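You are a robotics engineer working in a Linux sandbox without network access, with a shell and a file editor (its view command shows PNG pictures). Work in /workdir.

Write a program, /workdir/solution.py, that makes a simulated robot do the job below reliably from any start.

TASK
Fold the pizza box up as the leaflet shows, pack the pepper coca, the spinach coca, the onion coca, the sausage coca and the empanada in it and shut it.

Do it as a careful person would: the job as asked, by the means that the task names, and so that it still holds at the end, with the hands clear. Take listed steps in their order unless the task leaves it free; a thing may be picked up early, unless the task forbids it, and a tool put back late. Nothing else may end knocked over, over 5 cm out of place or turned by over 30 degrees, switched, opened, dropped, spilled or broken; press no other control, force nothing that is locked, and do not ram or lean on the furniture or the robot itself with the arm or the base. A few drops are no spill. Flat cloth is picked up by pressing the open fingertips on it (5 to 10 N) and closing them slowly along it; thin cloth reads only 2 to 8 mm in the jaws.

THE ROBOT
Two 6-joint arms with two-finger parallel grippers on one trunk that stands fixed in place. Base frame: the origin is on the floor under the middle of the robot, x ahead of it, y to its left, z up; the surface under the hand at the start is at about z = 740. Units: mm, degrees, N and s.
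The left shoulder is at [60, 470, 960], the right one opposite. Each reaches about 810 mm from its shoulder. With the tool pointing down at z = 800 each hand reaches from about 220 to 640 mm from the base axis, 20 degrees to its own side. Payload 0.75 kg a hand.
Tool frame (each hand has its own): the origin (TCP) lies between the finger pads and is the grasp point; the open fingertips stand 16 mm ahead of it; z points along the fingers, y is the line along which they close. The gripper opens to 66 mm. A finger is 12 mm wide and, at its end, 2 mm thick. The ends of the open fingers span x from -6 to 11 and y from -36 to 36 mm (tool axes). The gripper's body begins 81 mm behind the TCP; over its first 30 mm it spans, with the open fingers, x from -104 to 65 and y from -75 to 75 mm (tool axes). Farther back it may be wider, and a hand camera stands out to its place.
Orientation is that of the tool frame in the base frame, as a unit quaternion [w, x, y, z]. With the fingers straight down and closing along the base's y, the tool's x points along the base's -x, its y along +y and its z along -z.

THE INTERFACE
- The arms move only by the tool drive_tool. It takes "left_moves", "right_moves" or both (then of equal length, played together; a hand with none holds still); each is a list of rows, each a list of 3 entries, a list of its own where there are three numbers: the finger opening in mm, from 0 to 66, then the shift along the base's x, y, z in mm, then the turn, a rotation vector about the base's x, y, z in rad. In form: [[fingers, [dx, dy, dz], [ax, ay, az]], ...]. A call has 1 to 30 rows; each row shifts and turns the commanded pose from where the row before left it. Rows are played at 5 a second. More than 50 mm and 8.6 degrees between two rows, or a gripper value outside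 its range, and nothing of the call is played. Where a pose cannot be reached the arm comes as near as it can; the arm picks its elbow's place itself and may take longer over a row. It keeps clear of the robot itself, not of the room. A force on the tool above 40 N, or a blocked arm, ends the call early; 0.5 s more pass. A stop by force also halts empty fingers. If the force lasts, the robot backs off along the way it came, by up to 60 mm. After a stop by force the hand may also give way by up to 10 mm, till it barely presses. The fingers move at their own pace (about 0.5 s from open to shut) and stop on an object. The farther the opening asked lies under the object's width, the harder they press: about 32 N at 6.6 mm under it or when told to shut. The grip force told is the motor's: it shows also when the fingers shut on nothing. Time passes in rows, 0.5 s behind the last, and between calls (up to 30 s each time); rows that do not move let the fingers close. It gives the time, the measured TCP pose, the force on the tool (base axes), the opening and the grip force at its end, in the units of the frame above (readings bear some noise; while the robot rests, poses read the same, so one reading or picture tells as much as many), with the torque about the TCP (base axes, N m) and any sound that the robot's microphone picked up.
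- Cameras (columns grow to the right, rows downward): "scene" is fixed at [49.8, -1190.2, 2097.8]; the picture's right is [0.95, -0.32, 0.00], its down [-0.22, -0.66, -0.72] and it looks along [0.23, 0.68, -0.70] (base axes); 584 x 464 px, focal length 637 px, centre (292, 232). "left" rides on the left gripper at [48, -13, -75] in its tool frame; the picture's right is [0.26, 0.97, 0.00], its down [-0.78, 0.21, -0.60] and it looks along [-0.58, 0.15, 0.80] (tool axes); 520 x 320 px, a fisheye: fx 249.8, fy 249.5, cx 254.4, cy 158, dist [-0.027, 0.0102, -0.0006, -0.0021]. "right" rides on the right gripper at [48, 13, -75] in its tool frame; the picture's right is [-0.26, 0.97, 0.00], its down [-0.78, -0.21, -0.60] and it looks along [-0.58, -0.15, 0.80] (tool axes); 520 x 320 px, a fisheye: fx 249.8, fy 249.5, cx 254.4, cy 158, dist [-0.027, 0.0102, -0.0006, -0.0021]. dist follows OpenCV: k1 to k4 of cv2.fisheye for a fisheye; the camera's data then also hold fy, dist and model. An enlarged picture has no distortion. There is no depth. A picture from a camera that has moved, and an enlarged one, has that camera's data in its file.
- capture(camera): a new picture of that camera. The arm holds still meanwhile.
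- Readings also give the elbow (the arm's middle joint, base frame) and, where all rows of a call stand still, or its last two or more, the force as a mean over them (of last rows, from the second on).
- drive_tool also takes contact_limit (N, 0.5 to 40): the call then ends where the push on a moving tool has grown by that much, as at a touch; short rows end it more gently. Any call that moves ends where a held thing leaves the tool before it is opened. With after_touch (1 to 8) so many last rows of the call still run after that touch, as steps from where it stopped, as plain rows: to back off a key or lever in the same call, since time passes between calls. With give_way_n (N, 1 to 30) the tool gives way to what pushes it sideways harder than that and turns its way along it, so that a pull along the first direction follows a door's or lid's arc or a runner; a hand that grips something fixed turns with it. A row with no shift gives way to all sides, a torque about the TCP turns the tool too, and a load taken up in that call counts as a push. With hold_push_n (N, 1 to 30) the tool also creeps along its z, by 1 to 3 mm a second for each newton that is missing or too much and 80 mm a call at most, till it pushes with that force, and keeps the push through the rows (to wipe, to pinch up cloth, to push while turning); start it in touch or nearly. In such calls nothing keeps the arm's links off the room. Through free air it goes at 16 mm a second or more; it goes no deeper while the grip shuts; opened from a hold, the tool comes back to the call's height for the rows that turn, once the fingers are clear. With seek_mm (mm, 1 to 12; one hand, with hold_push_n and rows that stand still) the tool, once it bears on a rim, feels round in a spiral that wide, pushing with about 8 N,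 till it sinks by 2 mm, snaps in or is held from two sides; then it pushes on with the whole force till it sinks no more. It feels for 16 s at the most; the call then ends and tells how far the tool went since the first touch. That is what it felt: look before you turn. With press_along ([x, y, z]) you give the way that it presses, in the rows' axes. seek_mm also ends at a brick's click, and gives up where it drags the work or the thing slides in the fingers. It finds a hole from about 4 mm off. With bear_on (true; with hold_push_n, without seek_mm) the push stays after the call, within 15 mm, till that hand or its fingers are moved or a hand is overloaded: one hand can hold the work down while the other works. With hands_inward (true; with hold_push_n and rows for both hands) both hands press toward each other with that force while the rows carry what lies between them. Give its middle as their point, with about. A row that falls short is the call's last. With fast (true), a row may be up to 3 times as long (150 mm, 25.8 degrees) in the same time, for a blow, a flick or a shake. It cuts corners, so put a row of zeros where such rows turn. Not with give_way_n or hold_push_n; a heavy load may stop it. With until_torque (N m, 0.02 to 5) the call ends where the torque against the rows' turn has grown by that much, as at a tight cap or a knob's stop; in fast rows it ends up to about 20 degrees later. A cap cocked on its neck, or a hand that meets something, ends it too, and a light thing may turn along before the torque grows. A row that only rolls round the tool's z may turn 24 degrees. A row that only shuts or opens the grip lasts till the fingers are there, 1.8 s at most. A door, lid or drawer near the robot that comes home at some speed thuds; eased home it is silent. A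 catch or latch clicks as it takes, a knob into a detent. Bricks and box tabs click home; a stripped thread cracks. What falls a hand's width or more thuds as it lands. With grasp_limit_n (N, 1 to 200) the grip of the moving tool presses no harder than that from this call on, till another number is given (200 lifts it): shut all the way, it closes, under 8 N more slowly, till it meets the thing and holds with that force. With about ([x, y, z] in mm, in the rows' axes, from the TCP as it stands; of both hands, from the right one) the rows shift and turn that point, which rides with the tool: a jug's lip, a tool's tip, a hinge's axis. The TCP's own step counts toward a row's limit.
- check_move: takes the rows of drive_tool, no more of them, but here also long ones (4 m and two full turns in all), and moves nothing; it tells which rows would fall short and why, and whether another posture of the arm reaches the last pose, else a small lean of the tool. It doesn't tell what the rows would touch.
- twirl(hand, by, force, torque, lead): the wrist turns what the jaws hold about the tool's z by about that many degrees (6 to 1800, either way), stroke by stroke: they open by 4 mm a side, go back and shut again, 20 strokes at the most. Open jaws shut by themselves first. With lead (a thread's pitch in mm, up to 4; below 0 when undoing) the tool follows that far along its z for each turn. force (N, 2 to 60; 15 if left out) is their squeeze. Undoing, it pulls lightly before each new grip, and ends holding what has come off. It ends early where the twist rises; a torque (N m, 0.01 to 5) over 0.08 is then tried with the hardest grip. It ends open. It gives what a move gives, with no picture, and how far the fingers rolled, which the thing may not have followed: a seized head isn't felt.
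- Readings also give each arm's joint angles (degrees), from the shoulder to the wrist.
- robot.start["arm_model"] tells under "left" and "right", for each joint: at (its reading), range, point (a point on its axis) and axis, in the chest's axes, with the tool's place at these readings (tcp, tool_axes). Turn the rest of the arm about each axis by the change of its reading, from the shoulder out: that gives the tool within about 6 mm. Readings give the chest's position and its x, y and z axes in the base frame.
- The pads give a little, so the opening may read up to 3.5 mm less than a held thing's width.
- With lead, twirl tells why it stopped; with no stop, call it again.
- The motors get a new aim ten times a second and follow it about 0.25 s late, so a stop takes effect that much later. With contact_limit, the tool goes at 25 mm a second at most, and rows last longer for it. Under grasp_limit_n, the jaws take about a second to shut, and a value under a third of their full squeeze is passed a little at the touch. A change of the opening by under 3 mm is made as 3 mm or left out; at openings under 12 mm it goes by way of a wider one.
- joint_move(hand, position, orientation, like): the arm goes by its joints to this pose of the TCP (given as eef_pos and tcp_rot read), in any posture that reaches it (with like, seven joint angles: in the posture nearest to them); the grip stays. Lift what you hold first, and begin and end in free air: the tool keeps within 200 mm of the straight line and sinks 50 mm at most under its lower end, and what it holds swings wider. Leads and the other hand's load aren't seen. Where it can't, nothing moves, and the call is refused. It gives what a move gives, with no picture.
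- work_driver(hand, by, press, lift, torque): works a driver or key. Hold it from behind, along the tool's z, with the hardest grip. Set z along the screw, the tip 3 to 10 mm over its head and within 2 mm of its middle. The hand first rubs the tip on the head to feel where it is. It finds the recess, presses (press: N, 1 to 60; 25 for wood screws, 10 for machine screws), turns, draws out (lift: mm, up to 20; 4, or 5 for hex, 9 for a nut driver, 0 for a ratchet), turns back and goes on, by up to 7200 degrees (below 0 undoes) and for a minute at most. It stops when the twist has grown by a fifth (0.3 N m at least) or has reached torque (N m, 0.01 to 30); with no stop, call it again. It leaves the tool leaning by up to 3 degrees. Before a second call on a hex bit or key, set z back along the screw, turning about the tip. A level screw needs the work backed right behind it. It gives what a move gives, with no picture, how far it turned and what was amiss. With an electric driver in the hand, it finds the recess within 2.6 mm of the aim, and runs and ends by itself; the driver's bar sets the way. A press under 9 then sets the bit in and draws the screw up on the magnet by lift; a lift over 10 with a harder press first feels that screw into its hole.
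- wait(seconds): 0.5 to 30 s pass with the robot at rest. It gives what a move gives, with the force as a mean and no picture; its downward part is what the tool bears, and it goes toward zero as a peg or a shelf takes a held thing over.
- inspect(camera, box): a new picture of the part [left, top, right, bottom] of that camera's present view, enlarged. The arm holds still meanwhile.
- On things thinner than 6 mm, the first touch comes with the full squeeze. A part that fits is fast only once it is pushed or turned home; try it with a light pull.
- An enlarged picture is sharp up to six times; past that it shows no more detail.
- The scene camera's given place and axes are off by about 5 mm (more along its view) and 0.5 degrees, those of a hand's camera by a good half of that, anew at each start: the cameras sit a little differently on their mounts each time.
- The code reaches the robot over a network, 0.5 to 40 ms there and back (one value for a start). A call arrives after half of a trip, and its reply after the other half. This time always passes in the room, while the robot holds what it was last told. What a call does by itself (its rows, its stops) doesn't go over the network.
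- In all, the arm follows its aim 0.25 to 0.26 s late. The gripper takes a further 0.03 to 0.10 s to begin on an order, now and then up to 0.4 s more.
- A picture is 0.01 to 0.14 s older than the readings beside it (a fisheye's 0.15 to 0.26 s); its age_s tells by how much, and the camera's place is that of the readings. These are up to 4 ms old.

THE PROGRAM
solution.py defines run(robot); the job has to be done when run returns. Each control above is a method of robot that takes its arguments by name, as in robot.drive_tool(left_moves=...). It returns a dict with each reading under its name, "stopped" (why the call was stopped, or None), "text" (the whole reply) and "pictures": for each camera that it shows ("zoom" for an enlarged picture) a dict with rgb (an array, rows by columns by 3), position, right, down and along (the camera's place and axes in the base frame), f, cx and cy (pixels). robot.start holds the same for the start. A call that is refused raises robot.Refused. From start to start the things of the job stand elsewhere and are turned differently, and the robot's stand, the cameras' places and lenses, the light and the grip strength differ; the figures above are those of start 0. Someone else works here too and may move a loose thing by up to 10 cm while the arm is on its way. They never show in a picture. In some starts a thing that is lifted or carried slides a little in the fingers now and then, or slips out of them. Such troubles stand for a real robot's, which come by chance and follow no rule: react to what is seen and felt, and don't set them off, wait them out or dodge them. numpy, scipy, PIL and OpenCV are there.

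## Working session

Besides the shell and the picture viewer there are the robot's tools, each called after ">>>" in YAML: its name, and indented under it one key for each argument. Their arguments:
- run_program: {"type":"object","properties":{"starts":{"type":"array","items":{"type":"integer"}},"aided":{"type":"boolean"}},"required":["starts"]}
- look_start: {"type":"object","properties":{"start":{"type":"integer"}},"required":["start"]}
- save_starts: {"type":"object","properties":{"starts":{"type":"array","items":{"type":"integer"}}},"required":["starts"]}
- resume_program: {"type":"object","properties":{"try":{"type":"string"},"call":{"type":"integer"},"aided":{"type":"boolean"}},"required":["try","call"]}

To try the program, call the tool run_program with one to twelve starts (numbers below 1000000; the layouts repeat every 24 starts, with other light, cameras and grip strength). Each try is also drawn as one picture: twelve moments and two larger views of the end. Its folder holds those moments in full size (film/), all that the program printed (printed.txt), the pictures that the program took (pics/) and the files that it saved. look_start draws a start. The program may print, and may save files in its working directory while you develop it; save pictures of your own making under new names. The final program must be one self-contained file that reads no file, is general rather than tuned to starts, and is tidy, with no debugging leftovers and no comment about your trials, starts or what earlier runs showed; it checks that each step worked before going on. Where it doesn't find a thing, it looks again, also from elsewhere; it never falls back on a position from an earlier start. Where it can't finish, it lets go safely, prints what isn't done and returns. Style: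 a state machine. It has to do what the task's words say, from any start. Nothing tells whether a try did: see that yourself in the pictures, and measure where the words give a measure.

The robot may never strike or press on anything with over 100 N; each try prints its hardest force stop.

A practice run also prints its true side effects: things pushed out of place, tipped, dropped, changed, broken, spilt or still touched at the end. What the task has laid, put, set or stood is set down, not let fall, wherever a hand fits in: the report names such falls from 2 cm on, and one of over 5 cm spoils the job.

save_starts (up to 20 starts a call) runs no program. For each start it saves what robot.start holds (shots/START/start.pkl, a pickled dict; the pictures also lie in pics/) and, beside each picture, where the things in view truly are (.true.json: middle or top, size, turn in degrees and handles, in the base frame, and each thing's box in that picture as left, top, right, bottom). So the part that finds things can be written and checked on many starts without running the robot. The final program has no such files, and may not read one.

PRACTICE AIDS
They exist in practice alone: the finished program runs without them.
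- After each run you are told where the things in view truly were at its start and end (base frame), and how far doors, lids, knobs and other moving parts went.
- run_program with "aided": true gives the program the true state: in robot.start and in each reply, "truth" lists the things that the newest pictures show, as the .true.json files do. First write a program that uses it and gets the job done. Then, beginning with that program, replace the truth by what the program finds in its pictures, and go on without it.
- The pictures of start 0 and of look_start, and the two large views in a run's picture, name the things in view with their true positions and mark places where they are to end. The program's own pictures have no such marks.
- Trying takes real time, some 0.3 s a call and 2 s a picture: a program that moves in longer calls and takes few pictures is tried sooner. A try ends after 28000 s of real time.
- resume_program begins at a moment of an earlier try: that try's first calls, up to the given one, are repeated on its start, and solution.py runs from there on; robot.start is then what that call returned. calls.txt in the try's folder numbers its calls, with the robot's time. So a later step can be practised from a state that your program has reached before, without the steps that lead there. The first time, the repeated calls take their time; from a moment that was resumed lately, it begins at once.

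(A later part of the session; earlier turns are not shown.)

View /workdir/dev/tray_093.png

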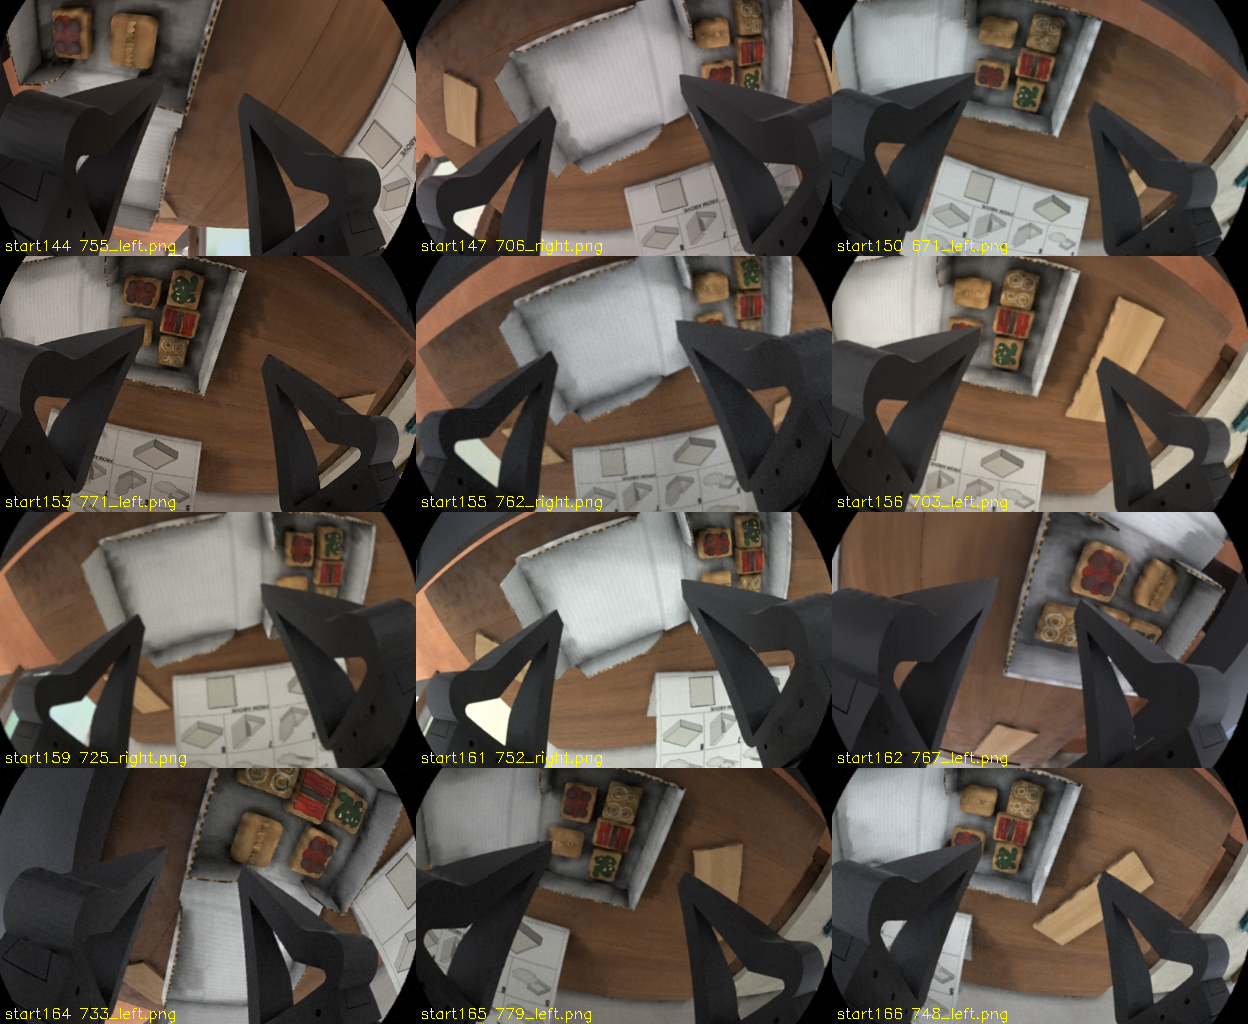

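```bash
cd /workdir; cat > dev/tray2.py <<'E'
import sys,glob,cv2,numpy as np
tiles=[]
for s in sys.argv[2:]:
    d=f'runs/{sys.argv[1]}_start{s}'
    ps=sorted(glob.glob(d+'/pics/*.png'),key=lambda p:int(p.split('/')[-1].split('_')[0]))
    ps=[p for p in ps if 'scene' not in p]
    for k in (-10,-9,-8):
        p=ps[k]
        im=cv2.imread(p); im=cv2.resize(im,(416,256))
        cv2.putText(im,s+' '+p.split('/')[-1],(4,250),0,0.5,(0,255,255),1)
        tiles.append(im)
cv2.imwrite(f'dev/tray2.png',np.vstack([np.hstack(tiles[i:i+3]) for i in range(0,len(tiles),3)]))
E
python3 dev/tray2.py 093 144 159 161 162; ls dev/*leaf* *.png 2>/dev/null | head; ls runs/*/pics/*zoom* 2>/dev/null | head -5; cat src/g_skills.py
```

```text
runs/003_start1/pics/001_zoom.json
runs/003_start1/pics/001_zoom.png
runs/003_start1/pics/002_zoom.json
runs/003_start1/pics/002_zoom.png
runs/003_start1/pics/003_zoom.json


# ---------------------------------------------------------------- moves on the box

Way = namedtuple("Way", "merit arm settings path")


class Skill:
    """A move that can be made in several ways, each given by a few tool poses in the box's frame."""
    ENOUGH, WIDTH, BERTH = 1.2, OPEN, 20

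    def __init__(self, rig, angles=None):
        self.rig, self.tracker = rig, rig.tracker
        self.angles = rig.angles if angles is None else angles
        self.way, self.arm, self.helpers, self.raises = None, None, [], []

    def ways(self):
        """Each way's drawback, followed by its settings."""
        raise NotImplementedError

    def setup(self, *settings):
        raise NotImplementedError

    def outline(self):
        """The poses that the hand must be able to take, in their order."""
        raise NotImplementedError

    def firm_spots(self):
        """The points that the hand presses on, which need the table under them."""
        return [np.zeros(3)]

    # ---- planning

    @cached_property
    def table(self):
        """The settings, drawbacks, outlines and firm spots of all ways."""
        rows = []
        for drawback, *settings in self.ways():
            self.setup(*settings)
            rows.append((settings, drawback, self.outline(), self.firm_spots()))
        settings, *columns = zip(*rows) if rows else ([], [], np.zeros((0, 1, 4, 4)), np.zeros((0, 1, 3)))
        return (settings, *map(np.array, columns))

    @cached_property
    def rising_card(self):
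        """The card's corners on their way up."""
        return np.vstack([np.zeros((0, 3))] + [card_corners({**self.angles, name: angle})
                                               for name in self.raises for angle in (30, 90)])

    def ratings(self, arm, boxes):
        """How comfortable each way is for an arm, with the box at each of these poses."""
        *_, paths, spots = self.table
        firm = (placed(boxes[:, None], spots)[..., 0].min(-1) - Room.FIRM_FROM) / 5 + 1
        free = (Room.stand_gap(boxes, self.rising_card)[:, None] - 4) / 10
        return np.minimum(self.rig.comfort(arm, boxes[:, None, None] @ paths), np.minimum(firm, free))

    def best_comfort(self, arm, boxes):
        parts = np.array_split(boxes, len(boxes) * len(self.table[0]) // 20000 + 1)
        return np.concatenate([self.ratings(arm, part).max(1, initial=-9) for part in parts])

    def comfort(self, boxes):
        """How comfortable the best way is, the other hand's part included."""
        best = np.full(len(boxes), -9.0)
        for arm in self.rig.arms:
            comfort = self.best_comfort(arm, boxes)
            for helper in self.helpers:
                likely = comfort > np.maximum(best, 0)
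                comfort[likely] = np.minimum(comfort[likely], helper.best_comfort(arm.other, boxes[likely]))
            best = np.maximum(best, comfort)
        return best

    def ranked(self, arms, box):
        """The ways that can be played, the best first."""
        found = [Way(min(comfort, self.ENOUGH) - drawback * np.clip(comfort, 0.3, 1), arm, settings, box @ path) for arm in arms
                 for comfort, settings, drawback, path in zip(self.ratings(arm, box[None])[0], *self.table[:3]) if comfort > 0]
        return sorted(found, key=lambda way: -way.merit)

    def adopt(self, way):
        self.way, self.arm = way, way.arm
        self.setup(*way.settings)

    def swept(self, ways):
        """The room that an arm needs for each of its ways, coming and going included."""
        paths = np.array([way.path for way in ways])
        return ways[0].arm.cloud(np.concatenate([paths, pose(70 * Z) @ paths[:, [0, -1]]], 1), self.WIDTH)

    def choose(self, box, variety=0):
        """Settle on a good way that leaves the other hand room for its part. Tells whether there is one."""
        options = []
        for arm in self.rig.arms:
            ways = self.ranked([arm], box)
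            for way in ways[:4] + ways[4::len(ways) // 8 + 1]:
                self.adopt(way)
                parts = [helper.beside(self, box) for helper in self.helpers]
                if all(parts):
                    options.append((way.merit + sum(part.merit for part in parts) / 2, way, parts))
        options.sort(key=lambda option: -option[0])
        good = [option for option in options if option[0] > options[0][0] - 0.5]
        if good:
            _, way, parts = good[variety % len(good)]
            for skill, part in zip([self] + self.helpers, [way] + parts):
                skill.adopt(part)
        return bool(good)

    def beside(self, main, box):
        """The other hand's best way that keeps clear of a move, if there is one."""
        taken, ways, best = cKDTree(self.taken_by(main, box)), self.ranked([main.arm.other], box), None
        while ways and not (best and best.merit >= ways[0].merit):
            some, ways = ways[:40], ways[40:]
            for way, gap in zip(some, taken.query(self.swept(some)[:, ::3], distance_upper_bound=50)[0].min(1)):
                merit = way.merit + (min(gap, 50) - 50) / 15
                if gap > self.BERTH and not (best and best.merit >= merit):
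                    best = way._replace(merit=merit)
        return best

    def taken_by(self, main, box):
        return main.swept([main.way])[0]

    # ---- playing

    @property
    def lookout(self):
        """The hand that has a good view of the work when the move is over."""
        return self.arm

    def step(self, T=None, width=None, force=None):
        """A step given in the box's frame."""
        box = self.rig.box
        return Step(None if T is None else box @ T, width, None if force is None else box[:3, :3] @ force)

    def tip(self, y=0.0, x=2.5):
        """Where a spot of the fingertips' plane is, in the box's frame."""
        return placed(inverse(self.rig.box) @ self.arm.pose, [x, y, FINGERTIP])

    def fly(self, T, width=None):
        self.rig.fly(self.arm, self.rig.box @ T, self.WIDTH if width is None else width)

    def sight(self, T, width=None):
        """Hover at a pose and take a close look at the box."""
        self.fly(T, width)
        self.tracker.loosen(2.5, 1)
        if not self.rig.look(self.arm):
            raise Stopped("the box is not where it was")

    def hover(self, T, width=None):
        """Come to rest at a pose in free air."""
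        self.arm.glide(self.step(T, width), pace=15)
        if length(difference(self.arm.aim, self.rig.box @ T)[:3]) > 2:
            self.arm.glide(self.step(T), pace=15)

    def let_go(self):
        lift_off(self.rig, self.arm)


class Hold(Skill):
    """Press the box to the table with both fingertips, on card that lies flat, while it stays or moves some way."""

    def __init__(self, rig, spots, travel=np.zeros(3), angles=None):
        super().__init__(rig, angles)
        self.spots, self.travel = spots, travel

    def ways(self):
        raised = card_points(self.angles)
        raised = cKDTree(np.vstack([raised[raised[:, 2] > 9], Z * 1e3]))
        fingers = np.vstack(hand_parts(np.eye(4), self.WIDTH)[:2])
        for spot, heading, tipped in product(self.spots, range(0, 360, 30), (8, 22, 36)):
            self.setup(spot, heading, tipped)
            if raised.query(placed(self.pressing, fingers), distance_upper_bound=12)[0].min() > 9:
                yield tipped / 70 + length(spot - self.spots[0]) / 250, spot, heading, tipped

    def setup(self, spot, heading, tipped):
        self.spot = np.r_[spot, THICKNESS]
        self.pressing = tip_at(self.spot, leaning(turn(Z, heading)[:, 0], tipped), x=7.0)

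    def outline(self):
        return [self.pressing] + [planar(self.travel, 0) @ self.pressing] * bool(self.travel.any())

    def firm_spots(self):
        return [self.spot, placed(planar(self.travel, 0), self.spot)]

    def take(self):
        touch_down(self.rig, {self.arm: self.rig.box @ self.pressing}, 9)
        self.arm.move(Step(force=self.arm.push_for(29, 22)), STILL)


def touch_down(rig, goals, force):
    """Bring open fingertips down on the card and press."""
    rig.make_way(goals)
    rig.move({arm: arm.route(shifted(T, 20 * Z), OPEN, rig.safe_height()) for arm, T in goals.items()}, 45, 8, free=True)
    rig.move({arm: [Step(shifted(T, 10 * Z)), Step(shifted(T, 5 * Z)), Step(shifted(T, 2 * Z)), Step(T), Step(force=-force * Z), STILL]
              for arm, T in goals.items()}, 12)
    for arm in goals:
        arm.holding = True


def lift_off(rig, *arms):
    for arm in arms:
        arm.holding = False
    rig.move({arm: [RELAX, Step(shifted(arm.aim, 12 * Z)), Step(shifted(arm.aim, 80 * Z))] for arm in arms}, 35, free=True)


class Drag:
    """Slide the flat blank some way, given in its own frame, with a fingertip of each hand on it."""
    FORCE = 9.0
    SPOTS = grid((0, -55, 55), (0, -50, 50, 180, 230, 275, -120))

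    def __init__(self, rig, travel):
        self.rig, self.travel, self.holds = rig, travel, []

    def choose(self, box):
        hold = Hold(self.rig, self.SPOTS, self.travel)
        options = [{tuple(way.settings[0]): way for way in hold.ranked([arm], box)[::-1]}.values() for arm in self.rig.arms]

        def merit(pair):
            apart = (box[:2, :2] @ (pair[0].settings[0] - pair[1].settings[0]))[1]
            return min(way.merit for way in pair) + min(apart, 360) / 120

        for pair in sorted(product(*options), key=merit, reverse=True)[:12]:
            if cKDTree(hold.swept(pair[:1])[0]).query(hold.swept(pair[1:])[0])[0].min() > 35:
                self.holds = [Hold(self.rig, self.SPOTS, self.travel) for _ in pair]
                for hold, way in zip(self.holds, pair):
                    hold.adopt(way)
                return True
        return False

    def run(self):
        rig, box, down = self.rig, self.rig.box, -self.FORCE * Z
        slides = {hold: placed(box @ planar(self.travel, 0), hold.spot) - placed(box, hold.spot) for hold in self.holds}
        shares = np.linspace(0, 1, int(max(map(length, slides.values())) / 8) + 3)[1:]
        arms = [hold.arm for hold in self.holds]
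        touch_down(rig, {hold.arm: box @ hold.pressing for hold in self.holds}, self.FORCE)
        rig.assume_moved(self.travel, 10, 3)
        rig.move({hold.arm: [Step(box @ planar(self.travel * share, 0) @ hold.pressing, None,
                                  down + capped(slides[hold] / 2, self.FORCE / 2)) for share in shares] + [STILL]
                  for hold in self.holds})
        for _ in range(4):
            if max(length(arm.miss()[:2]) for arm in arms) < 2.5:
                break
            rig.move({arm: [Step(force=arm.force_to_arrive(2, 12)), STILL] for arm in arms})
        rig.move({arm: [Step(force=down)] for arm in arms})
        lift_off(rig, *arms)


class Grip(Skill):
    """Pinch a side wall from above, to hold the box, or to carry it some way and leave that side upright."""
    WIDTH, DEPTH, UPRIGHT, AT_STOP = 30.0, 23.0, 89.5, 92.5

    def __init__(self, rig, spots, travel=np.zeros(3), angles=None, sides=SIDES):
        super().__init__(rig, angles)
        self.spots, self.travel, self.sides = spots, travel, sides

    def ways(self):
        for name, v, flip, tipped in product(self.sides, self.spots, (1, -1), (0, -10, 10, -20, 20)):
            if self.angles[name] > 70:
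                yield abs(tipped) / 60 + abs(v - self.spots[0]) / 100, name, v, flip, tipped

    def setup(self, name, v, flip, tipped):
        up = PANELS[name].out
        self.name = name
        self.pinch = tip_at(PANELS[name].crease + up * (WALL - self.DEPTH) + Y * v,
                            attitude(Y * sin(tipped) - up * cos(tipped), Z * flip))

    def at(self, angle=None):
        return panel_poses({self.name: self.angles[self.name] if angle is None else angle})[self.name] @ self.pinch

    def outline(self):
        return [planar(self.travel * share, 0) @ self.at() for share in (0, 0.5, 1)]

    def take(self):
        self.sight(backed(self.at(), 85), 40)
        self.angles = self.rig.angles
        self.hover(backed(self.at(), self.DEPTH + 12), self.WIDTH)
        self.arm.move(self.step(self.at()), pace=12)
        self.arm.move(Step(width=0), STILL, grasp_limit_n=200)
        self.arm.holding = True
        if not 0.8 < self.arm.width < 7:
            raise Stopped("the side wall is not in the fingers")

    def stand_at(self, angle):
        self.arm.move(self.step(self.at()), Step(force=-8 * Z), self.step(self.at(angle), None, -14 * Z), pace=12)
        self.tracker.assume_angle(self.name, angle - 1, 2)

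    def sway(self, shares):
        """Steps that lean the upright side out (-1) or in (1), wherever the box has slid to."""
        slid = (inverse(self.rig.box) @ self.arm.pose - self.at(self.UPRIGHT))[:3, 3] * [1, 1, 0]
        return [self.step(shifted(self.at(self.UPRIGHT + 2.5 * share), slid), None, -3 * share * PANELS[self.name].out - 14 * Z)
                for share in shares]

    def let_go(self):
        self.arm.holding = False
        self.arm.glide(RELAX, Step(width=24), STILL, Step(backed(self.arm.aim, 30)), Step(backed(self.arm.aim, 90), 40), pace=30)

    def run(self):
        self.rig.park(self.arm.other)
        self.take()
        count = int(max(length(self.travel[:2]) / 12, abs(self.travel[2]) / 3)) + 2 * self.travel.any()
        steps = [self.step(planar(self.travel * share, 3) @ self.at()) for share in np.linspace(0, 1, count)]
        self.rig.assume_moved(self.travel, 5, 3)
        self.arm.move(*steps, self.step(self.at()), STILL, pace=14)
        self.stand_at(self.AT_STOP)
        self.let_go()


# ---------------------------------------------------------------- sides, ears, wings and flap

class FlapSkill(Skill):
    """A move on a side, a wing or the flap while the panel that it hangs on lies flat."""
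    LEEWAY = {**dict.fromkeys(SIDES, 65), **dict.fromkeys(WINGS, 25), FLAP: 55}

    def __init__(self, rig, name, angles=None):
        super().__init__(rig, angles)
        self.name, self.panel, self.raises = name, PANELS[name], [name]
        self.out, self.axis = self.panel.out, np.cross(self.panel.out, Z)
        self.span = ((self.panel.outline - self.panel.crease[:2]) @ self.out[:2]).max()

    def ways(self):
        for along, heading, tipped in product((0, -0.5, 0.5, -1, 1), (1, -1), (6, 12, 18)):
            yield tipped / 40 + abs(along) / 5, along, heading, tipped

    def setup(self, along, heading, tipped):
        """The fingers close across the crease and lean a little along it, so that one corner of each tip leads."""
        self.hinge = self.panel.crease + self.axis * along * self.LEEWAY[self.name]
        R = leaning(self.axis * heading, tipped)
        self.outer = np.sign(R[:, 1] @ self.out)
        self.upright = turn(Z, -6 * np.sign(np.cross(Z, R[:, 0]) @ self.out)) @ R

    def finger_at(self, point, tilt, width, finger):
        """The pose with the outer (1) or the inner (-1) fingertip at a point, tilted the way the card folds."""
        return tip_at(point, turn(self.axis, tilt) @ self.upright, finger * self.outer * width / 2, 7.5)


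class Pry(FlapSkill):
    """Start a crease from flat: one fingertip pins the card inside it, the other lifts the free edge."""
    INSIDE, LAST_TILT = 11.3, 38

    def __init__(self, rig, name, angles=None, pressing=30.0):
        super().__init__(rig, name, angles)
        self.pressing, self.gap = pressing, self.span + self.INSIDE
        self.opening = min(self.gap + 5, OPEN)
        self.first_tilt = -bearing(3.8, self.opening)

    def anchor(self):
        return self.hinge - self.out * self.INSIDE + THICKNESS * Z

    def firm_spots(self):
        return [self.anchor()]

    def outline(self):
        return [self.finger_at(self.anchor(), tilt, width, -1) for tilt, width in ((0, OPEN), (20, self.gap), (40, self.gap - 5))]

    def pinned(self, anchor, tilt, width, squeeze=0.0, force=None):
        return self.step(self.finger_at(anchor, tilt, width, -1), width - squeeze, force)

    def anchored(self):
        """Where the inner fingertip has got to."""
        return self.tip(-self.outer * self.arm.width / 2, 7.5)

    def run(self):
        arm, anchor, tilt, opening, inward = self.arm, self.anchor(), self.first_tilt, self.opening, -2 * self.out
        self.sight(self.finger_at(anchor + 70 * Z, tilt, opening, -1))
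        self.hover(self.finger_at(anchor + 10 * Z, tilt, opening, -1), opening)
        self.tracker.loosen(10, 3.5, [self.name], 8)
        arm.move(self.pinned(anchor, tilt, opening), Step(force=-12 * Z), STILL, pace=3, grasp_limit_n=200)
        anchor[2] = self.anchored()[2]
        arm.fix_lag(*(self.pinned(anchor, t, self.gap).pose for t in (tilt, 16)))
        arm.move(self.pinned(anchor, tilt, opening, 0, inward - 20 * Z), self.pinned(anchor, tilt, self.gap, 6), STILL, STILL,
                 late=True)
        arm.move(self.step(force=inward + arm.push_for(self.pressing)))
        for bent in (3, 9, 14, 18, 22, 26, 31, 37, 44, 52):
            width = arm.width
            slid = self.out * np.clip((self.anchored() - anchor) @ self.out, -2, self.gap - width + 2)
            needed = bearing(self.span * sin(bent) - THICKNESS, self.span * cos(bent) + max(width + 2 - self.span, 0)) + 0.5
            if needed > self.LAST_TILT + 3 or width < self.span - 9:
                break
            tilt, push = min(needed, self.LAST_TILT), inward + arm.push_for(self.pressing - 3 * (bent > 18))
            arm.move(self.pinned(anchor + slid, tilt, width, min(11, 6 + bent / 3), push), spin=4)
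            if bent > 3 and arm.reading("grip_force") < 3:
                break
        self.tracker.assume_angle(self.name, max(float(springback(bent)) - 5, self.angles[self.name]), 7)
        arm.move(self.pinned(self.anchored(), tilt, arm.width, 0, -10 * Z), Step(force=-4 * Z))
        arm.fixed_lag = None
        arm.glide(RELAX, *(Step(shifted(arm.aim, rise * Z)) for rise in (5, 12, 22, 40)),
                  self.pinned(self.anchor() + 70 * Z, self.first_tilt, OPEN), pace=25)


class Press(FlapSkill):
    """Fold a started crease over with the pad of the outer finger, while the other hand holds the box."""
    TILT, WIDTH, FROM_EDGE, MOMENT = -6, 60.0, 14.0, 200.0

    def __init__(self, rig, name, goal=150.0, seconds=0.0, angles=None):
        super().__init__(rig, name, angles)
        self.goal, self.seconds, self.level = goal, seconds, 0.0
        self.start = float(np.clip(self.angles.get(name, 0), 6, 110))
        if name in SIDES:
            spots = np.r_[grid((0, -55, 55), (0, -50, 50)), grid((0,), (115, -115))]
        else:
            spots = grid((0, -45, 45), (250, 215, 285, 180))
        self.helpers = [Hold(rig, spots, angles=angles)]

    def firm_spots(self):
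        return [self.hinge - 12 * self.out]

    def contact(self, angle):
        """Where the fingertip is when the card stands at an angle: under its edge at first, then on its back."""
        along, back = self.out * cos(angle) + Z * sin(angle), self.out * sin(angle) - Z * cos(angle)
        edge = self.hinge + (Z + back) * THICKNESS / 2 + self.span * along
        if angle >= 80:
            return edge - self.FROM_EDGE * along
        first = min(self.span * sin(self.start) - 1, self.FROM_EDGE)
        below = np.interp(angle, (50, 80), (first, self.FROM_EDGE))
        return edge - below * (Z + 0.19 * self.out)

    def at(self, angle, off=0.0):
        return self.finger_at(self.contact(angle) + off + self.level * Z, self.TILT, self.WIDTH, 1)

    def outline(self):
        return [self.at(self.start, 7 * self.out), self.at(70), self.at(self.goal)]

    def push(self, angle, bent):
        """The force on card that is bent so far beyond its rest."""
        strength = self.MOMENT / (self.span - self.FROM_EDGE) * np.clip(bent / 40, 0, 1)
        return strength * (Z * cos(angle) - self.out * sin(angle)) - self.out * np.interp(angle, (45, 80), (3, 0))

    def fingertip(self):
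        return self.tip(self.outer * self.WIDTH / 2, 7.5) - self.level * Z

    def find_table(self):
        """Touch the table beside the card's edge, so that the fingertip is sure to pass under it."""
        down = self.at(self.start, 7 * self.out - self.contact(self.start)[2] * Z)
        self.arm.move(self.step(down), Step(force=-9 * Z), STILL, pace=5)
        self.level = float(np.clip(self.fingertip()[2], -4, 4))

    def reached(self):
        inward, up = (self.fingertip() - self.hinge - Z * THICKNESS / 2) @ np.c_[-self.out, Z]
        return 180 - bearing(up, inward) + np.degrees(THICKNESS / 2 / np.hypot(inward, up))

    def bend_over(self, goal):
        """Push the card over in stages, trimming the push after each so that the fingertip keeps to its way."""
        arm, trim = self.arm, NO_FORCE
        arm.move(RELAX, self.step(self.at(self.start), None, self.push(self.start, 0)), STILL, pace=3)
        stages = [self.start] + [angle for angle in (85, 108, 128, 148) if self.start + 8 < angle < goal - 5] + [goal]
        for first, last in zip(stages, stages[1:]):
            steps = [self.step(self.at(angle), None, self.push(angle, angle - self.start))
                     for angle in np.linspace(first, last, int(abs(last - first) / 6) + 2)[1:]]
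            arm.move(*(step._replace(force=step.force + trim) for step in steps), STILL)
            trim = capped(trim + arm.force_to_arrive(2) - arm.drive.force, 5)

    def run(self):
        rig, arm, (holder,) = self.rig, self.arm, self.helpers
        holder.take()
        clear = 7 * self.out + (self.span * sin(self.start) + 10 - self.contact(self.start)[2]) * Z
        self.sight(self.at(self.start, clear + 40 * Z))
        self.start = float(np.clip(rig.angles[self.name], 6, 110))
        self.hover(self.at(self.start, clear))
        if self.start < 20:
            self.find_table()
        else:
            self.hover(self.at(self.start, 7 * self.out))
        self.tracker.loosen(4, 2, CREASES, 0.5)
        self.tracker.assume_angle(self.name, (self.start + springback(self.goal)) / 2, 30)
        for ear in (name for name in CREASES if PANELS[name].parent == self.name):
            self.tracker.assume_angle(ear, -35, 10)
        aim = min(self.goal, 145) if self.name in SIDES else self.goal
        self.bend_over(aim)
        for _ in range(8):
            lacking = self.goal - self.reached()
            if lacking < 1.5 or length(arm.felt) > 24:
                break
            aim += min(0.8 * lacking, 4)
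            arm.move(self.step(self.at(aim)), STILL)
        rig.wait(self.seconds)
        rest = springback(self.goal)
        arm.move(*(self.step(self.at(a), None, self.push(a, a - rest - 10) * (a > rest)) for a in np.linspace(aim, rest, 9)[1:]))
        arm.glide(self.step(self.at(rest, 10 * self.out), None, NO_FORCE), self.step(self.at(rest, 10 * self.out + 70 * Z)), pace=25)
        holder.let_go()


class Twist(Skill):
    """Fold an ear in: pinch it from above and swing it round its crease, while the other hand holds the box."""
    WIDTH, SECONDS, SIDE_LEFT_AT = 30.0, 30, 93.0

    def __init__(self, rig, name, goal=168.0, angles=None):
        super().__init__(rig, angles)
        self.name, self.goal = name, goal
        self.panel, self.start = PANELS[name], self.angles.get(name, 0)
        self.depth = np.interp(goal, (155, 168), (20, 13))
        spots = (170, 240, -160) if name in FRONT_EARS else (-130, -160, -50, 230, 275)
        self.helpers = [Hold(rig, grid((0,), spots), angles=angles)]

    def ways(self):
        return [(0, 1), (0, -1)]

    def setup(self, flip):
        self.flip = flip

    def lifted(self, angle):
        """A front ear is lifted over its slot, which would catch it."""
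        return np.interp(angle, (100, 118), (self.name in FRONT_EARS, 0))

    def at(self, angle, above=0.0):
        side = self.panel.parent
        up = PANELS[side].out
        spot = self.panel.crease + up * (49.4 - self.depth + above) + self.panel.out * (36 + self.depth / 3)
        leaning_in = np.interp(angle - self.start, (0, 40), (self.angles[side], self.SIDE_LEFT_AT - 4 * self.lifted(angle)))
        return panel_poses({side: leaning_in, self.name: angle})[self.name] @ tip_at(spot, attitude(-up, Z * self.flip))

    def outline(self):
        return [self.at(angle) for angle in np.linspace(self.start, self.goal, 5)]

    def swing(self, first, last, count):
        """A light push inward keeps the side from being bent back meanwhile."""
        out = PANELS[self.panel.parent].out
        return [self.step(self.at(angle), None, (3 * self.lifted(angle) - 2) * (angle > 60) * out)
                for angle in np.linspace(first, last, count)[1:]]

    def run(self):
        rig, arm, (holder,) = self.rig, self.arm, self.helpers
        holder.take()
        self.sight(self.at(self.start, 75), 40)
        self.angles, self.start = rig.angles, rig.angles[self.name]
        self.hover(self.at(self.start, self.depth + 12), self.WIDTH)
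        rest = 86 if self.name in FRONT_EARS else 98
        self.tracker.loosen(4, 2, [self.name], 8)
        arm.move(self.step(self.at(self.start)), pace=10)
        arm.move(Step(width=0), STILL, grasp_limit_n=200)
        self.tracker.assume_angles({self.panel.parent: (90.5, 2.4), self.name: (65, 22)})
        arm.move(*self.swing(self.start, self.goal, 26), STILL, spin=8)
        rig.wait(self.SECONDS)
        arm.move(*self.swing(self.goal, rest, 11), spin=8)
        self.tracker.assume_angle(self.name, rest, 15)
        arm.glide(Step(None, 22, NO_FORCE), STILL, self.step(self.at(rest, 35)), self.step(self.at(rest, 90), 40), pace=30)
        holder.let_go()
```

View /workdir/dev/tray2.png

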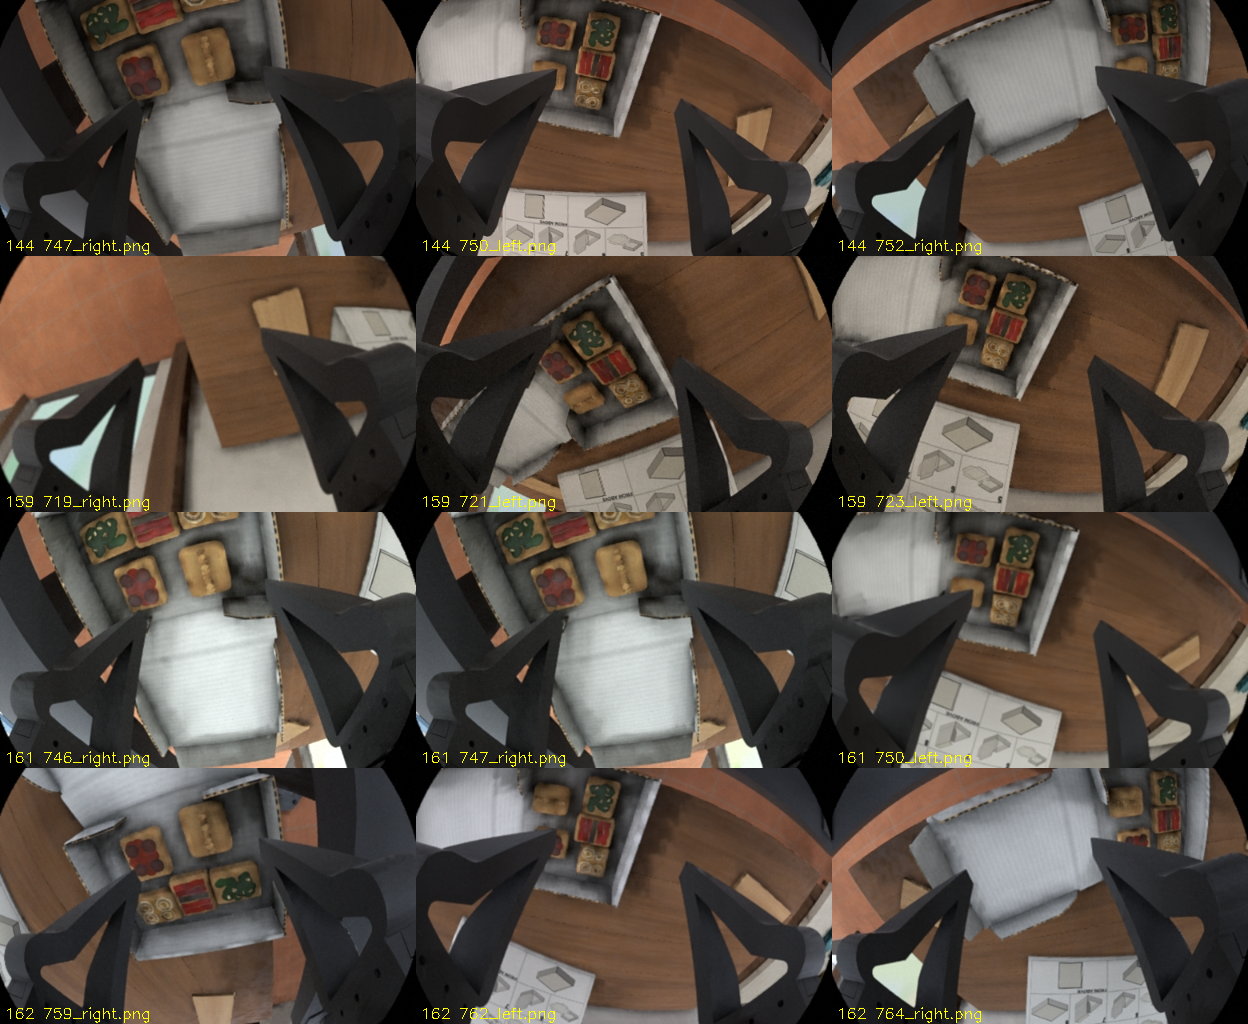

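```bash
cd /workdir; python3 - <<'E'
import glob,cv2,numpy as np
ps=sorted(glob.glob('runs/*/pics/*zoom*.png'))
print(len(ps)); print(ps[:30])
t=[cv2.resize(cv2.imread(p),(400,300)) for p in ps[:9]]
while len(t)%3: t.append(0*t[0])
cv2.imwrite('dev/zooms.png',np.vstack([np.hstack(t[i:i+3]) for i in range(0,len(t),3)]))
E
cat src/i_lid.py; sed -n 1,200p src/b_card.py
```

```text
201
['runs/003_start1/pics/001_zoom.png', 'runs/003_start1/pics/002_zoom.png', 'runs/003_start1/pics/003_zoom.png', 'runs/003_start1/pics/004_zoom.png', 'runs/003_start1/pics/005_zoom.png', 'runs/004_start1/pics/006_zoom.png', 'runs/004_start1/pics/007_zoom.png', 'runs/005_start6/pics/001_zoom.png', 'runs/005_start6/pics/002_zoom.png', 'runs/005_start6/pics/003_zoom.png', 'runs/005_start6/pics/004_zoom.png', 'runs/005_start6/pics/005_zoom.png', 'runs/005_start6/pics/006_zoom.png', 'runs/005_start6/pics/007_zoom.png', 'runs/005_start6/pics/008_zoom.png', 'runs/005_start6/pics/009_zoom.png', 'runs/006_start21/pics/002_zoom.png', 'runs/006_start21/pics/005_zoom.png', 'runs/007_start1/pics/027_zoom.png', 'runs/007_start1/pics/039_zoom.png', 'runs/007_start1/pics/048_zoom.png', 'runs/008_start1/pics/038_zoom.png', 'runs/008_start1/pics/050_zoom.png', 'runs/008_start1/pics/059_zoom.png', 'runs/009_start1/pics/035_zoom.png', 'runs/009_start1/pics/045_zoom.png', 'runs/009_start1/pics/054_zoom.png', 'runs/012_start12/pics/024_zoom.png', 'runs/012_start12/pics/034_zoom.png', 'runs/012_start12/pics/041_zoom.png']


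# ---------------------------------------------------------------- the lid

class RaiseLid(Skill):
    """Bend the back wall up by lifting the lid at a wing, while the other hand holds the tray down."""
    WIDTH, GOAL, SECONDS = 30.0, 60.0, 30

    def __init__(self, rig, angles=None):
        super().__init__(rig, angles)
        self.start = self.angles.get("back wall", 0)
        holder = Grip(rig, (50, 25, 0), angles=angles) if rig.set_down else Hold(rig, grid((0, -40, 40), (15, -10, 40)), angles=angles)
        self.helpers, self.raises = [holder], ["back wall"]

    def ways(self):
        for name, flip, tipped in product(WINGS, (1, -1), (0, -15, 15)):
            yield abs(tipped) / 50, name, flip, tipped

    def setup(self, name, flip, tipped):
        self.name, self.flip, self.tipped = name, flip, tipped

    def at(self, angle):
        """The hand stays about upright while the wing turns between its fingers."""
        wing, bent = PANELS[self.name], self.angles[self.name]
        spot = placed(panel_poses({"back wall": angle, self.name: bent})[self.name], wing.crease + 25 * wing.out + 10 * Y)
        R = panel_poses({"back wall": 0.1 * angle, self.name: bent})[self.name][:3, :3]
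        return tip_at(spot, R @ attitude(Y * sin(self.tipped) - wing.out * cos(self.tipped), Z * self.flip))

    def outline(self):
        return [self.at(angle) for angle in np.linspace(self.start, self.GOAL, 4)]

    def run(self):
        rig, arm, (holder,) = self.rig, self.arm, self.helpers
        holder.take()
        self.sight(backed(self.at(self.start), 75), 40)
        self.angles = rig.angles
        self.hover(backed(self.at(self.start), 30), self.WIDTH)
        arm.move(self.step(self.at(self.start)), pace=10)
        arm.move(Step(width=0), STILL, grasp_limit_n=200)
        rest = springback(self.GOAL) - 3
        self.tracker.loosen(3, 1.5, [self.name], 3)
        self.tracker.assume_angle("back wall", rest, 9)
        self.tracker.assume_angle("lid", 0, 4)
        arm.move(*(self.step(self.at(angle)) for angle in np.linspace(self.start, self.GOAL, 13)[1:]), STILL)
        rig.wait(self.SECONDS)
        arm.move(*(self.step(self.at(angle)) for angle in np.linspace(self.GOAL, rest, 8)[1:]))
        arm.glide(Step(width=40), STILL, self.step(backed(self.at(rest), 80)), pace=30)
        holder.let_go()


class Brace(Skill):
    """Hold the box by pressing on the top of its front, from ahead of it so that the lid can come down."""
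    WIDTH = 45.0

    def ways(self):
        return [(0, 45), (0.1, 50), (0.2, 40)]

    def setup(self, tipped):
        self.pressing = tip_at(np.array([0, -89, 54]), leaning(Y, tipped), x=7.7)

    def outline(self):
        return [self.pressing]

    def take(self):
        self.sight(shifted(self.pressing, 70 * Z))
        self.hover(shifted(self.pressing, 8 * Z))
        self.arm.move(self.step(self.pressing), Step(force=-8 * Z), pace=4)
        self.arm.holding = True


class Tuck(Skill):
    """Bend the flap in with the front finger and lead it down behind the front with the rear one on the lid. Then press."""
    BERTH = 10
    # the lid's angle and the flap's
    PATH = ((70, 66), (70, 72), (71, 78), (71, 84), (72, 90), (72, 95), (72, 100), (72, 104), (75, 104), (78, 103), (81, 100), (84, 96))

    def ways(self):
        for flip, tipped in product((1, -1), (12, 18)):
            yield tipped / 40, flip, tipped

    def setup(self, flip, tipped):
        self.flip, self.tipped, self.rotation = flip, tipped, attitude(lean(Y, tipped), Y * flip)
        self.width = 24.6 / sin(tipped + 19)

    def at(self, lid, flap, off=0.0):
        T = panel_poses({"back wall": 89, "lid": lid, FLAP: flap})[FLAP]
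        below_crease = min(self.width * sin(self.tipped + 91 - lid) / cos(91 - lid) - THICKNESS / 2, 23)
        spot = placed(T, PANELS[FLAP].crease + below_crease * Y - (THICKNESS / 2 + off) * Z)
        return tip_at(spot, self.rotation, -self.flip * self.width / 2)

    def on_lid(self, lid):
        """More upright and open, with the rear fingertip still on the lid and the front one ahead of the box."""
        T = panel_poses({"back wall": 89, "lid": lid})["lid"]
        spot = placed(T, PANELS[FLAP].crease - 0.95 * self.width * Y - THICKNESS / 2 * Z)
        return tip_at(spot, attitude(lean(Y, self.tipped - 12), Y * self.flip), self.flip * OPEN / 2)

    def outline(self):
        return [self.at(62, 60, 30), self.at(*self.PATH[-1]), self.on_lid(91)]

    def taken_by(self, main, box):
        return main.arm.cloud([box @ main.backstop], main.WIDTH)

    def take(self):
        """Come over from the front's top and take the lid's spring on the flap."""
        arm, lid, flap = self.arm, self.rig.angles["lid"], self.rig.angles[FLAP]
        here, ahead = inverse(self.rig.box) @ arm.aim, shifted(self.at(lid, flap, 30), 20 * Z + 9 * Y)
        arm.glide(RELAX, self.step(shifted(here, 15 * Z - 10 * Y)), self.step(shifted(here, 25 * Z - 55 * Y)),
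                  self.step(pose(ahead[:3, 3] - 85 * Y, here[:3, :3]), OPEN), pace=30)
        arm.glide(*arm.route(self.rig.box @ shifted(ahead, -30 * Y)), pace=30)
        if not self.rig.look(arm):
            self.tracker.loosen(15, 4, LID_CHAIN, 8)
            if not self.rig.look(arm):
                raise Stopped("the lid is not where it should be")
        lid, self.rest = self.rig.angles["lid"], self.rig.angles[FLAP]
        self.hover(self.at(lid, self.rest, 18), self.width)
        arm.move(self.step(self.at(lid, self.rest)), self.step(self.at(max(lid + 4, 66), self.rest + 5), None, -Z), pace=5)

    def run(self):
        rig, arm = self.rig, self.arm
        for lid, flap in self.PATH:
            push = np.interp(lid, (72, 75), (0.08, 0.055)) * max(flap - self.rest, 0) * Y
            weight = np.interp(lid, (72, 84), (2, 5.5)) * Z
            rig.move({arm: [self.step(self.at(lid, flap), None, push - weight)], arm.other: [self.step(force=-push)]}, 5)
            self.check_way()
        rig.move({arm: [self.step(self.on_lid(84), OPEN, -weight)], arm.other: [RELAX]}, 8, late=True)
        for lid in (87, 90, 92):
            arm.move(self.step(self.on_lid(lid)), pace=5)
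            self.check_way()
        arm.move(Step(force=-10 * Z))
        rig.wait(30)
        self.let_go()

    def check_way(self):
        if length(self.arm.miss()) > 18:
            raise Stopped("the lid is caught")


class Shut(Skill):
    """Swing the lid over with one hand, which then backs the box while the other one tucks the flap in."""
    WIDTH, HANDED_OVER = 45.0, 58.0
    SHUT, SPRUNG = {"back wall": (88, 2), "lid": (93, 2), FLAP: (85, 2)}, {"back wall": (50, 6), "lid": (50, 10), FLAP: (68, 7)}
    lookout = None

    def __init__(self, rig, angles=None):
        super().__init__(rig, angles)
        self.wall, self.lid = self.angles.get("back wall", 0), self.angles.get("lid", 0)
        self.helpers = [Brace(rig, angles), Tuck(rig, angles)]
        # A lid that is bent already is pushed near its crease, or its wings would jam on the ears.
        self.first = np.interp(self.wall + self.lid, (40, 90), (160, 80)) if self.lid < 40 else 8

    def ways(self):
        return [(0, 55), (0.1, 60), (0.2, 65), (0.2, 50)]

    def setup(self, tipped):
        self.rotation = leaning(-Y, tipped)
        self.backstop = tip_at(np.array([0, 94, 42]), self.rotation, x=-2.6)

    def at(self, wall, lid, along, off=0.0):
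        T = panel_poses({"back wall": wall, "lid": lid})["lid"]
        return tip_at(placed(T, PANELS["lid"].crease + along * Y - (THICKNESS / 2 + off) * Z), self.rotation)

    def path(self):
        """The poses and pushes that first raise the back wall and then bend the lid over."""
        walls = np.linspace(self.wall, 90, 8)
        alongs = np.minimum(self.first, np.interp(walls, (35, 50, 62, 76, 90), (160, 150, 130, 100, 80)))
        bending = np.linspace((self.lid, alongs[-1]), (self.HANDED_OVER, 92), 7)[1:]
        return ([(self.at(wall, self.lid, along), -1.5 * Y) for wall, along in zip(walls, alongs)]
                + [(self.at(90, lid, along), -1.5 * Y - (lid > 40) * Z) for lid, along in bending])

    def approach(self):
        return self.at(self.wall, self.lid, self.first, 30)

    def outline(self):
        return [shifted(self.approach(), 50 * Y)] + [T for T, _ in self.path()[1::3]] + [self.backstop]

    def run(self):
        rig, arm, (brace, tuck) = self.rig, self.arm, self.helpers
        brace.take()
        self.fly(shifted(self.approach(), 90 * Y + 20 * Z))
        self.hover(self.approach())
        for name, angle in (("back wall", 60), ("lid", 30)):
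            self.tracker.assume_angle(name, angle, 25)
        arm.move(*(self.step(T, None, push) for T, push in self.path()), STILL, pace=15)
        self.tracker.loosen(2, 0.7, [FLAP], 3)
        self.tracker.assume_angles(dict.fromkeys(BACK_EARS + ("back wall",), (90, 1)))
        self.tracker.assume_angle("lid", self.HANDED_OVER + 6, 5)
        tuck.take()
        here = inverse(rig.box) @ arm.aim
        arm.glide(RELAX, self.step(shifted(here, 30 * Z + 10 * Y)), self.step(shifted(self.backstop, 70 * Z + 40 * Y)),
                  self.step(shifted(self.backstop, 25 * Y)), pace=30)
        self.hover(shifted(self.backstop, 6 * Y))
        arm.move(self.step(self.backstop), pace=3)
        self.tracker.loosen(5, 2)
        self.tracker.expect_either(self.SHUT, self.SPRUNG)
        tuck.run()
        arm.glide(self.step(shifted(self.backstop, 80 * Y + 50 * Z)), pace=20)
        rig.park(*rig.arms)


# ---------------------------------------------------------------- the box
# Its frame: the origin on the table under the middle of the base, u across the box, v from the front to
# the lid. Each panel is given as it lies in the flat blank, with a point of its crease and the way out.

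Panel = namedtuple("Panel", "parent crease out outline")
THICKNESS = 3.0
WALL = 51.2
SIDES = ("right side", "left side")
FRONT_EARS = ("right front ear", "left front ear")
BACK_EARS = ("right back ear", "left back ear")
WINGS = ("right lid wing", "left lid wing")
FRONT_CHAIN = ("front wall", "wall top", "inner wall")
FLAP = "lid flap"
LID_CHAIN = ("back wall", "lid")


def blank_panels():
    def strip(parent, v0, v1, half0, half1):
        outline = np.array([(half0, v0), (half1, v1), (-half1, v1), (-half0, v0)])
        return Panel(parent, Y * v0, Y * np.sign(v1 - v0), outline)

    panels = {
        "base": strip(None, -91.5, 91.5, 101.5, 101.5),
        "front wall": strip("base", -91.5, -142.7, 102, 102),
        "wall top": strip("front wall", -142.7, -149.2, 98, 98),
        "inner wall": strip("wall top", -149.2, -199.8, 98, 95),
        "back wall": strip("base", 91.5, 142.7, 102, 102),
        "lid": strip("back wall", 142.7, 315.6, 97, 97),
        FLAP: strip("lid", 315.6, 357.6, 92, 80)}
    side = np.array([(101.5, -88.2), (152.7, -88.2), (152.7, 88.2), (101.5, 88.2)])
    ear = np.array([(104.5, 88.2), (150.9, 88.2), (150.9, 127), (141, 146.8), (104.5, 146.8)])
    wing = np.array([(97, 149), (108, 152), (116, 159), (124, 169), (132, 182), (139, 196), (139, 292.5), (97, 308)])
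    for k, u in enumerate((1, -1)):
        panels[SIDES[k]] = Panel("base", X * u * 101.5, X * u, side * [u, 1])
        panels[WINGS[k]] = Panel("lid", np.array([u * 97, 245, 0.0]), X * u, wing * [u, 1])
        for names, v in ((FRONT_EARS, -1), (BACK_EARS, 1)):
            panels[names[k]] = Panel(SIDES[k], np.array([u * 101.5, v * 88.2, 0]), Y * v, ear * [u, v])
    return panels


PANELS = blank_panels()
CREASES = list(PANELS)[1:]
SLOTS = [np.array([(37, -87), (74, -87), (74, -83), (37, -83)]) * [u, 1.0] for u in (1, -1)]
TABS = [np.array([(38.5, -202.4), (71.5, -202.4), (71.5, -199), (38.5, -199)]) * [u, 1.0] for u in (1, -1)]


def panel_poses(angles):
    """For each panel the pose that takes it from the flat blank's middle plane to where it is folded."""
    poses = {"base": pose(Z * THICKNESS / 2)}
    for name in CREASES:
        panel = PANELS[name]
        poses[name] = poses[panel.parent] @ swing(panel.crease, np.cross(panel.out, Z), angles.get(name, 0))
    return poses


def hangs_on(name, crease):
    return name is not None and (name == crease or hangs_on(PANELS[name].parent, crease))


def filled(outline, spacing=8):
    """Points all over a flat panel."""
    corners = outline.astype(np.float32)
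    inner = [p for p in grid(*map(np.arange, corners.min(0), corners.max(0), (spacing, spacing)))
             if cv2.pointPolygonTest(corners, tuple(p), False) > 0]
    rim = [np.linspace(a, b, int(length(a - b) / 5) + 2) for a, b in zip(outline, np.roll(outline, 1, 0))]
    return np.pad(np.vstack(inner + rim), ((0, 0), (0, 1)))


PANEL_POINTS = {name: filled(panel.outline) for name, panel in PANELS.items()}


def card_points(angles, but=()):
    return np.vstack([placed(T, PANEL_POINTS[name]) for name, T in panel_poses(angles).items() if name not in but])


def card_corners(angles):
    return np.vstack([placed(T, np.pad(PANELS[name].outline, ((0, 0), (0, 1))))
                      for name, T in panel_poses(angles).items()])


def springback(bent):
    """Where a crease comes to rest after it was bent this far."""
    return np.maximum(0.63 * bent - 10.5, 0)


class Solid:
    """The box as slabs with white faces and brown cut edges, to tell which edges a camera can see."""
    BROWN, WHITE = 0, 1
    MOST_FACES = 10

    def __init__(self):
        slabs = [(name, panel.outline, THICKNESS / 2, False) for name, panel in PANELS.items()]
        slabs += [("inner wall", tab, THICKNESS / 2, False) for tab in TABS]
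        slabs += [("base", slot, THICKNESS / 2 + 0.05, True) for slot in SLOTS]
        self.owners = [list(PANELS).index(slab[0]) for slab in slabs]
        self.planes = np.tile([0, 0, 1, -1e4], (len(slabs), self.MOST_FACES, 1))
        self.colours = np.zeros(self.planes.shape[:2], int)
        samples = []
        for k, (name, outline, half, is_hole) in enumerate(slabs):
            self.planes[k, :2] = [0, 0, 1, -half], [0, 0, -1, -half]
            self.colours[k, :2] = self.BROWN if is_hole else self.WHITE
            corners = np.pad(outline, ((0, 0), (0, 1)))
            for face, (a, b) in enumerate(zip(corners, np.roll(corners, 1, 0)), 2):
                normal = unit(np.cross(b - a, Z))
                normal *= np.sign(normal @ (a - corners.mean(0)))
                self.planes[k, face] = np.r_[normal, -normal @ a]
                creased = not is_hole and self.is_crease(name, a, b)
                self.colours[k, face] = self.WHITE if creased else self.BROWN
                count = int(length(b - a) / 6) + 1
                for share, z in product((np.arange(count) + 0.5) / count, (half,) if is_hole else (half, -half)):
                    samples.append((a + (b - a) * share + Z * z, unit(b - a), self.owners[k], 1.5 if creased else 0.25))
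        self.points, self.tangents, self.panels, self.doubt = map(np.array, zip(*samples))
        self.turns_with = np.array([[hangs_on(name, crease) for crease in CREASES] for name in PANELS])

    @staticmethod
    def is_crease(name, a, b):
        return any(abs((np.array([a, b]) - panel.crease) @ panel.out).max() < 0.1
                   for other, panel in PANELS.items() if name in (other, panel.parent))

    def cast(self, poses, origin, rays):
        """The colour that each ray meets, and how far away."""
        planes = (self.planes @ inverse(poses[self.owners])).astype(np.float32)
        height = planes[..., :3] @ origin.astype(np.float32) + planes[..., 3]
        slope = (rays.astype(np.float32) @ planes[..., :3].reshape(-1, 3).T).reshape((len(rays),) + height.shape)
        slope[slope == 0] = 1e-9
        reach = -height / slope
        entry = np.where(slope < 0, reach, 0)
        near, far = entry.max(2), np.where(slope > 0, reach, 1e6).min(2)
        near[(near >= far) | (near <= 0)] = 1e6
        each, slab = np.arange(len(rays)), near.argmin(1)
        depth = near[each, slab]
        return np.where(depth < 1e6, self.colours[slab, entry[each, slab].argmax(1)], self.BROWN), depth

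    def edges(self, angles, origin, pixel, among=slice(None)):
        """The visible borders of white card: points, directions away from the white, and which samples."""
        poses = np.array(list(panel_poses(angles).values()))
        index = np.arange(len(self.points))[among]
        T = poses[self.panels[index]]
        points = np.einsum("nij,nj->ni", T[:, :3, :3], self.points[index]) + T[:, :3, 3]
        rays = unit(points - origin)
        across = np.cross(rays, np.einsum("nij,nj->ni", T[:, :3, :3], self.tangents[index]))
        keep = (self.cast(poses, origin, rays)[1] > length(points - origin) - 0.8) & (length(across) > 0.3)
        index, points, rays, across = index[keep], points[keep], rays[keep], unit(across[keep])
        before, after = (self.cast(poses, origin, rays + across * pixel * side)[0] for side in (-0.6, 0.6))
        keep = before + after == self.WHITE
        return points[keep], (across * (before - after)[:, None])[keep], index[keep]

    @staticmethod
    def crease_axes(angles):
        poses = panel_poses(angles)
        return (np.array([placed(poses[name], PANELS[name].crease) for name in CREASES]),
                np.array([poses[name][:3, :3] @ np.cross(PANELS[name].out, Z) for name in CREASES]))


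SOLID = Solid()
```

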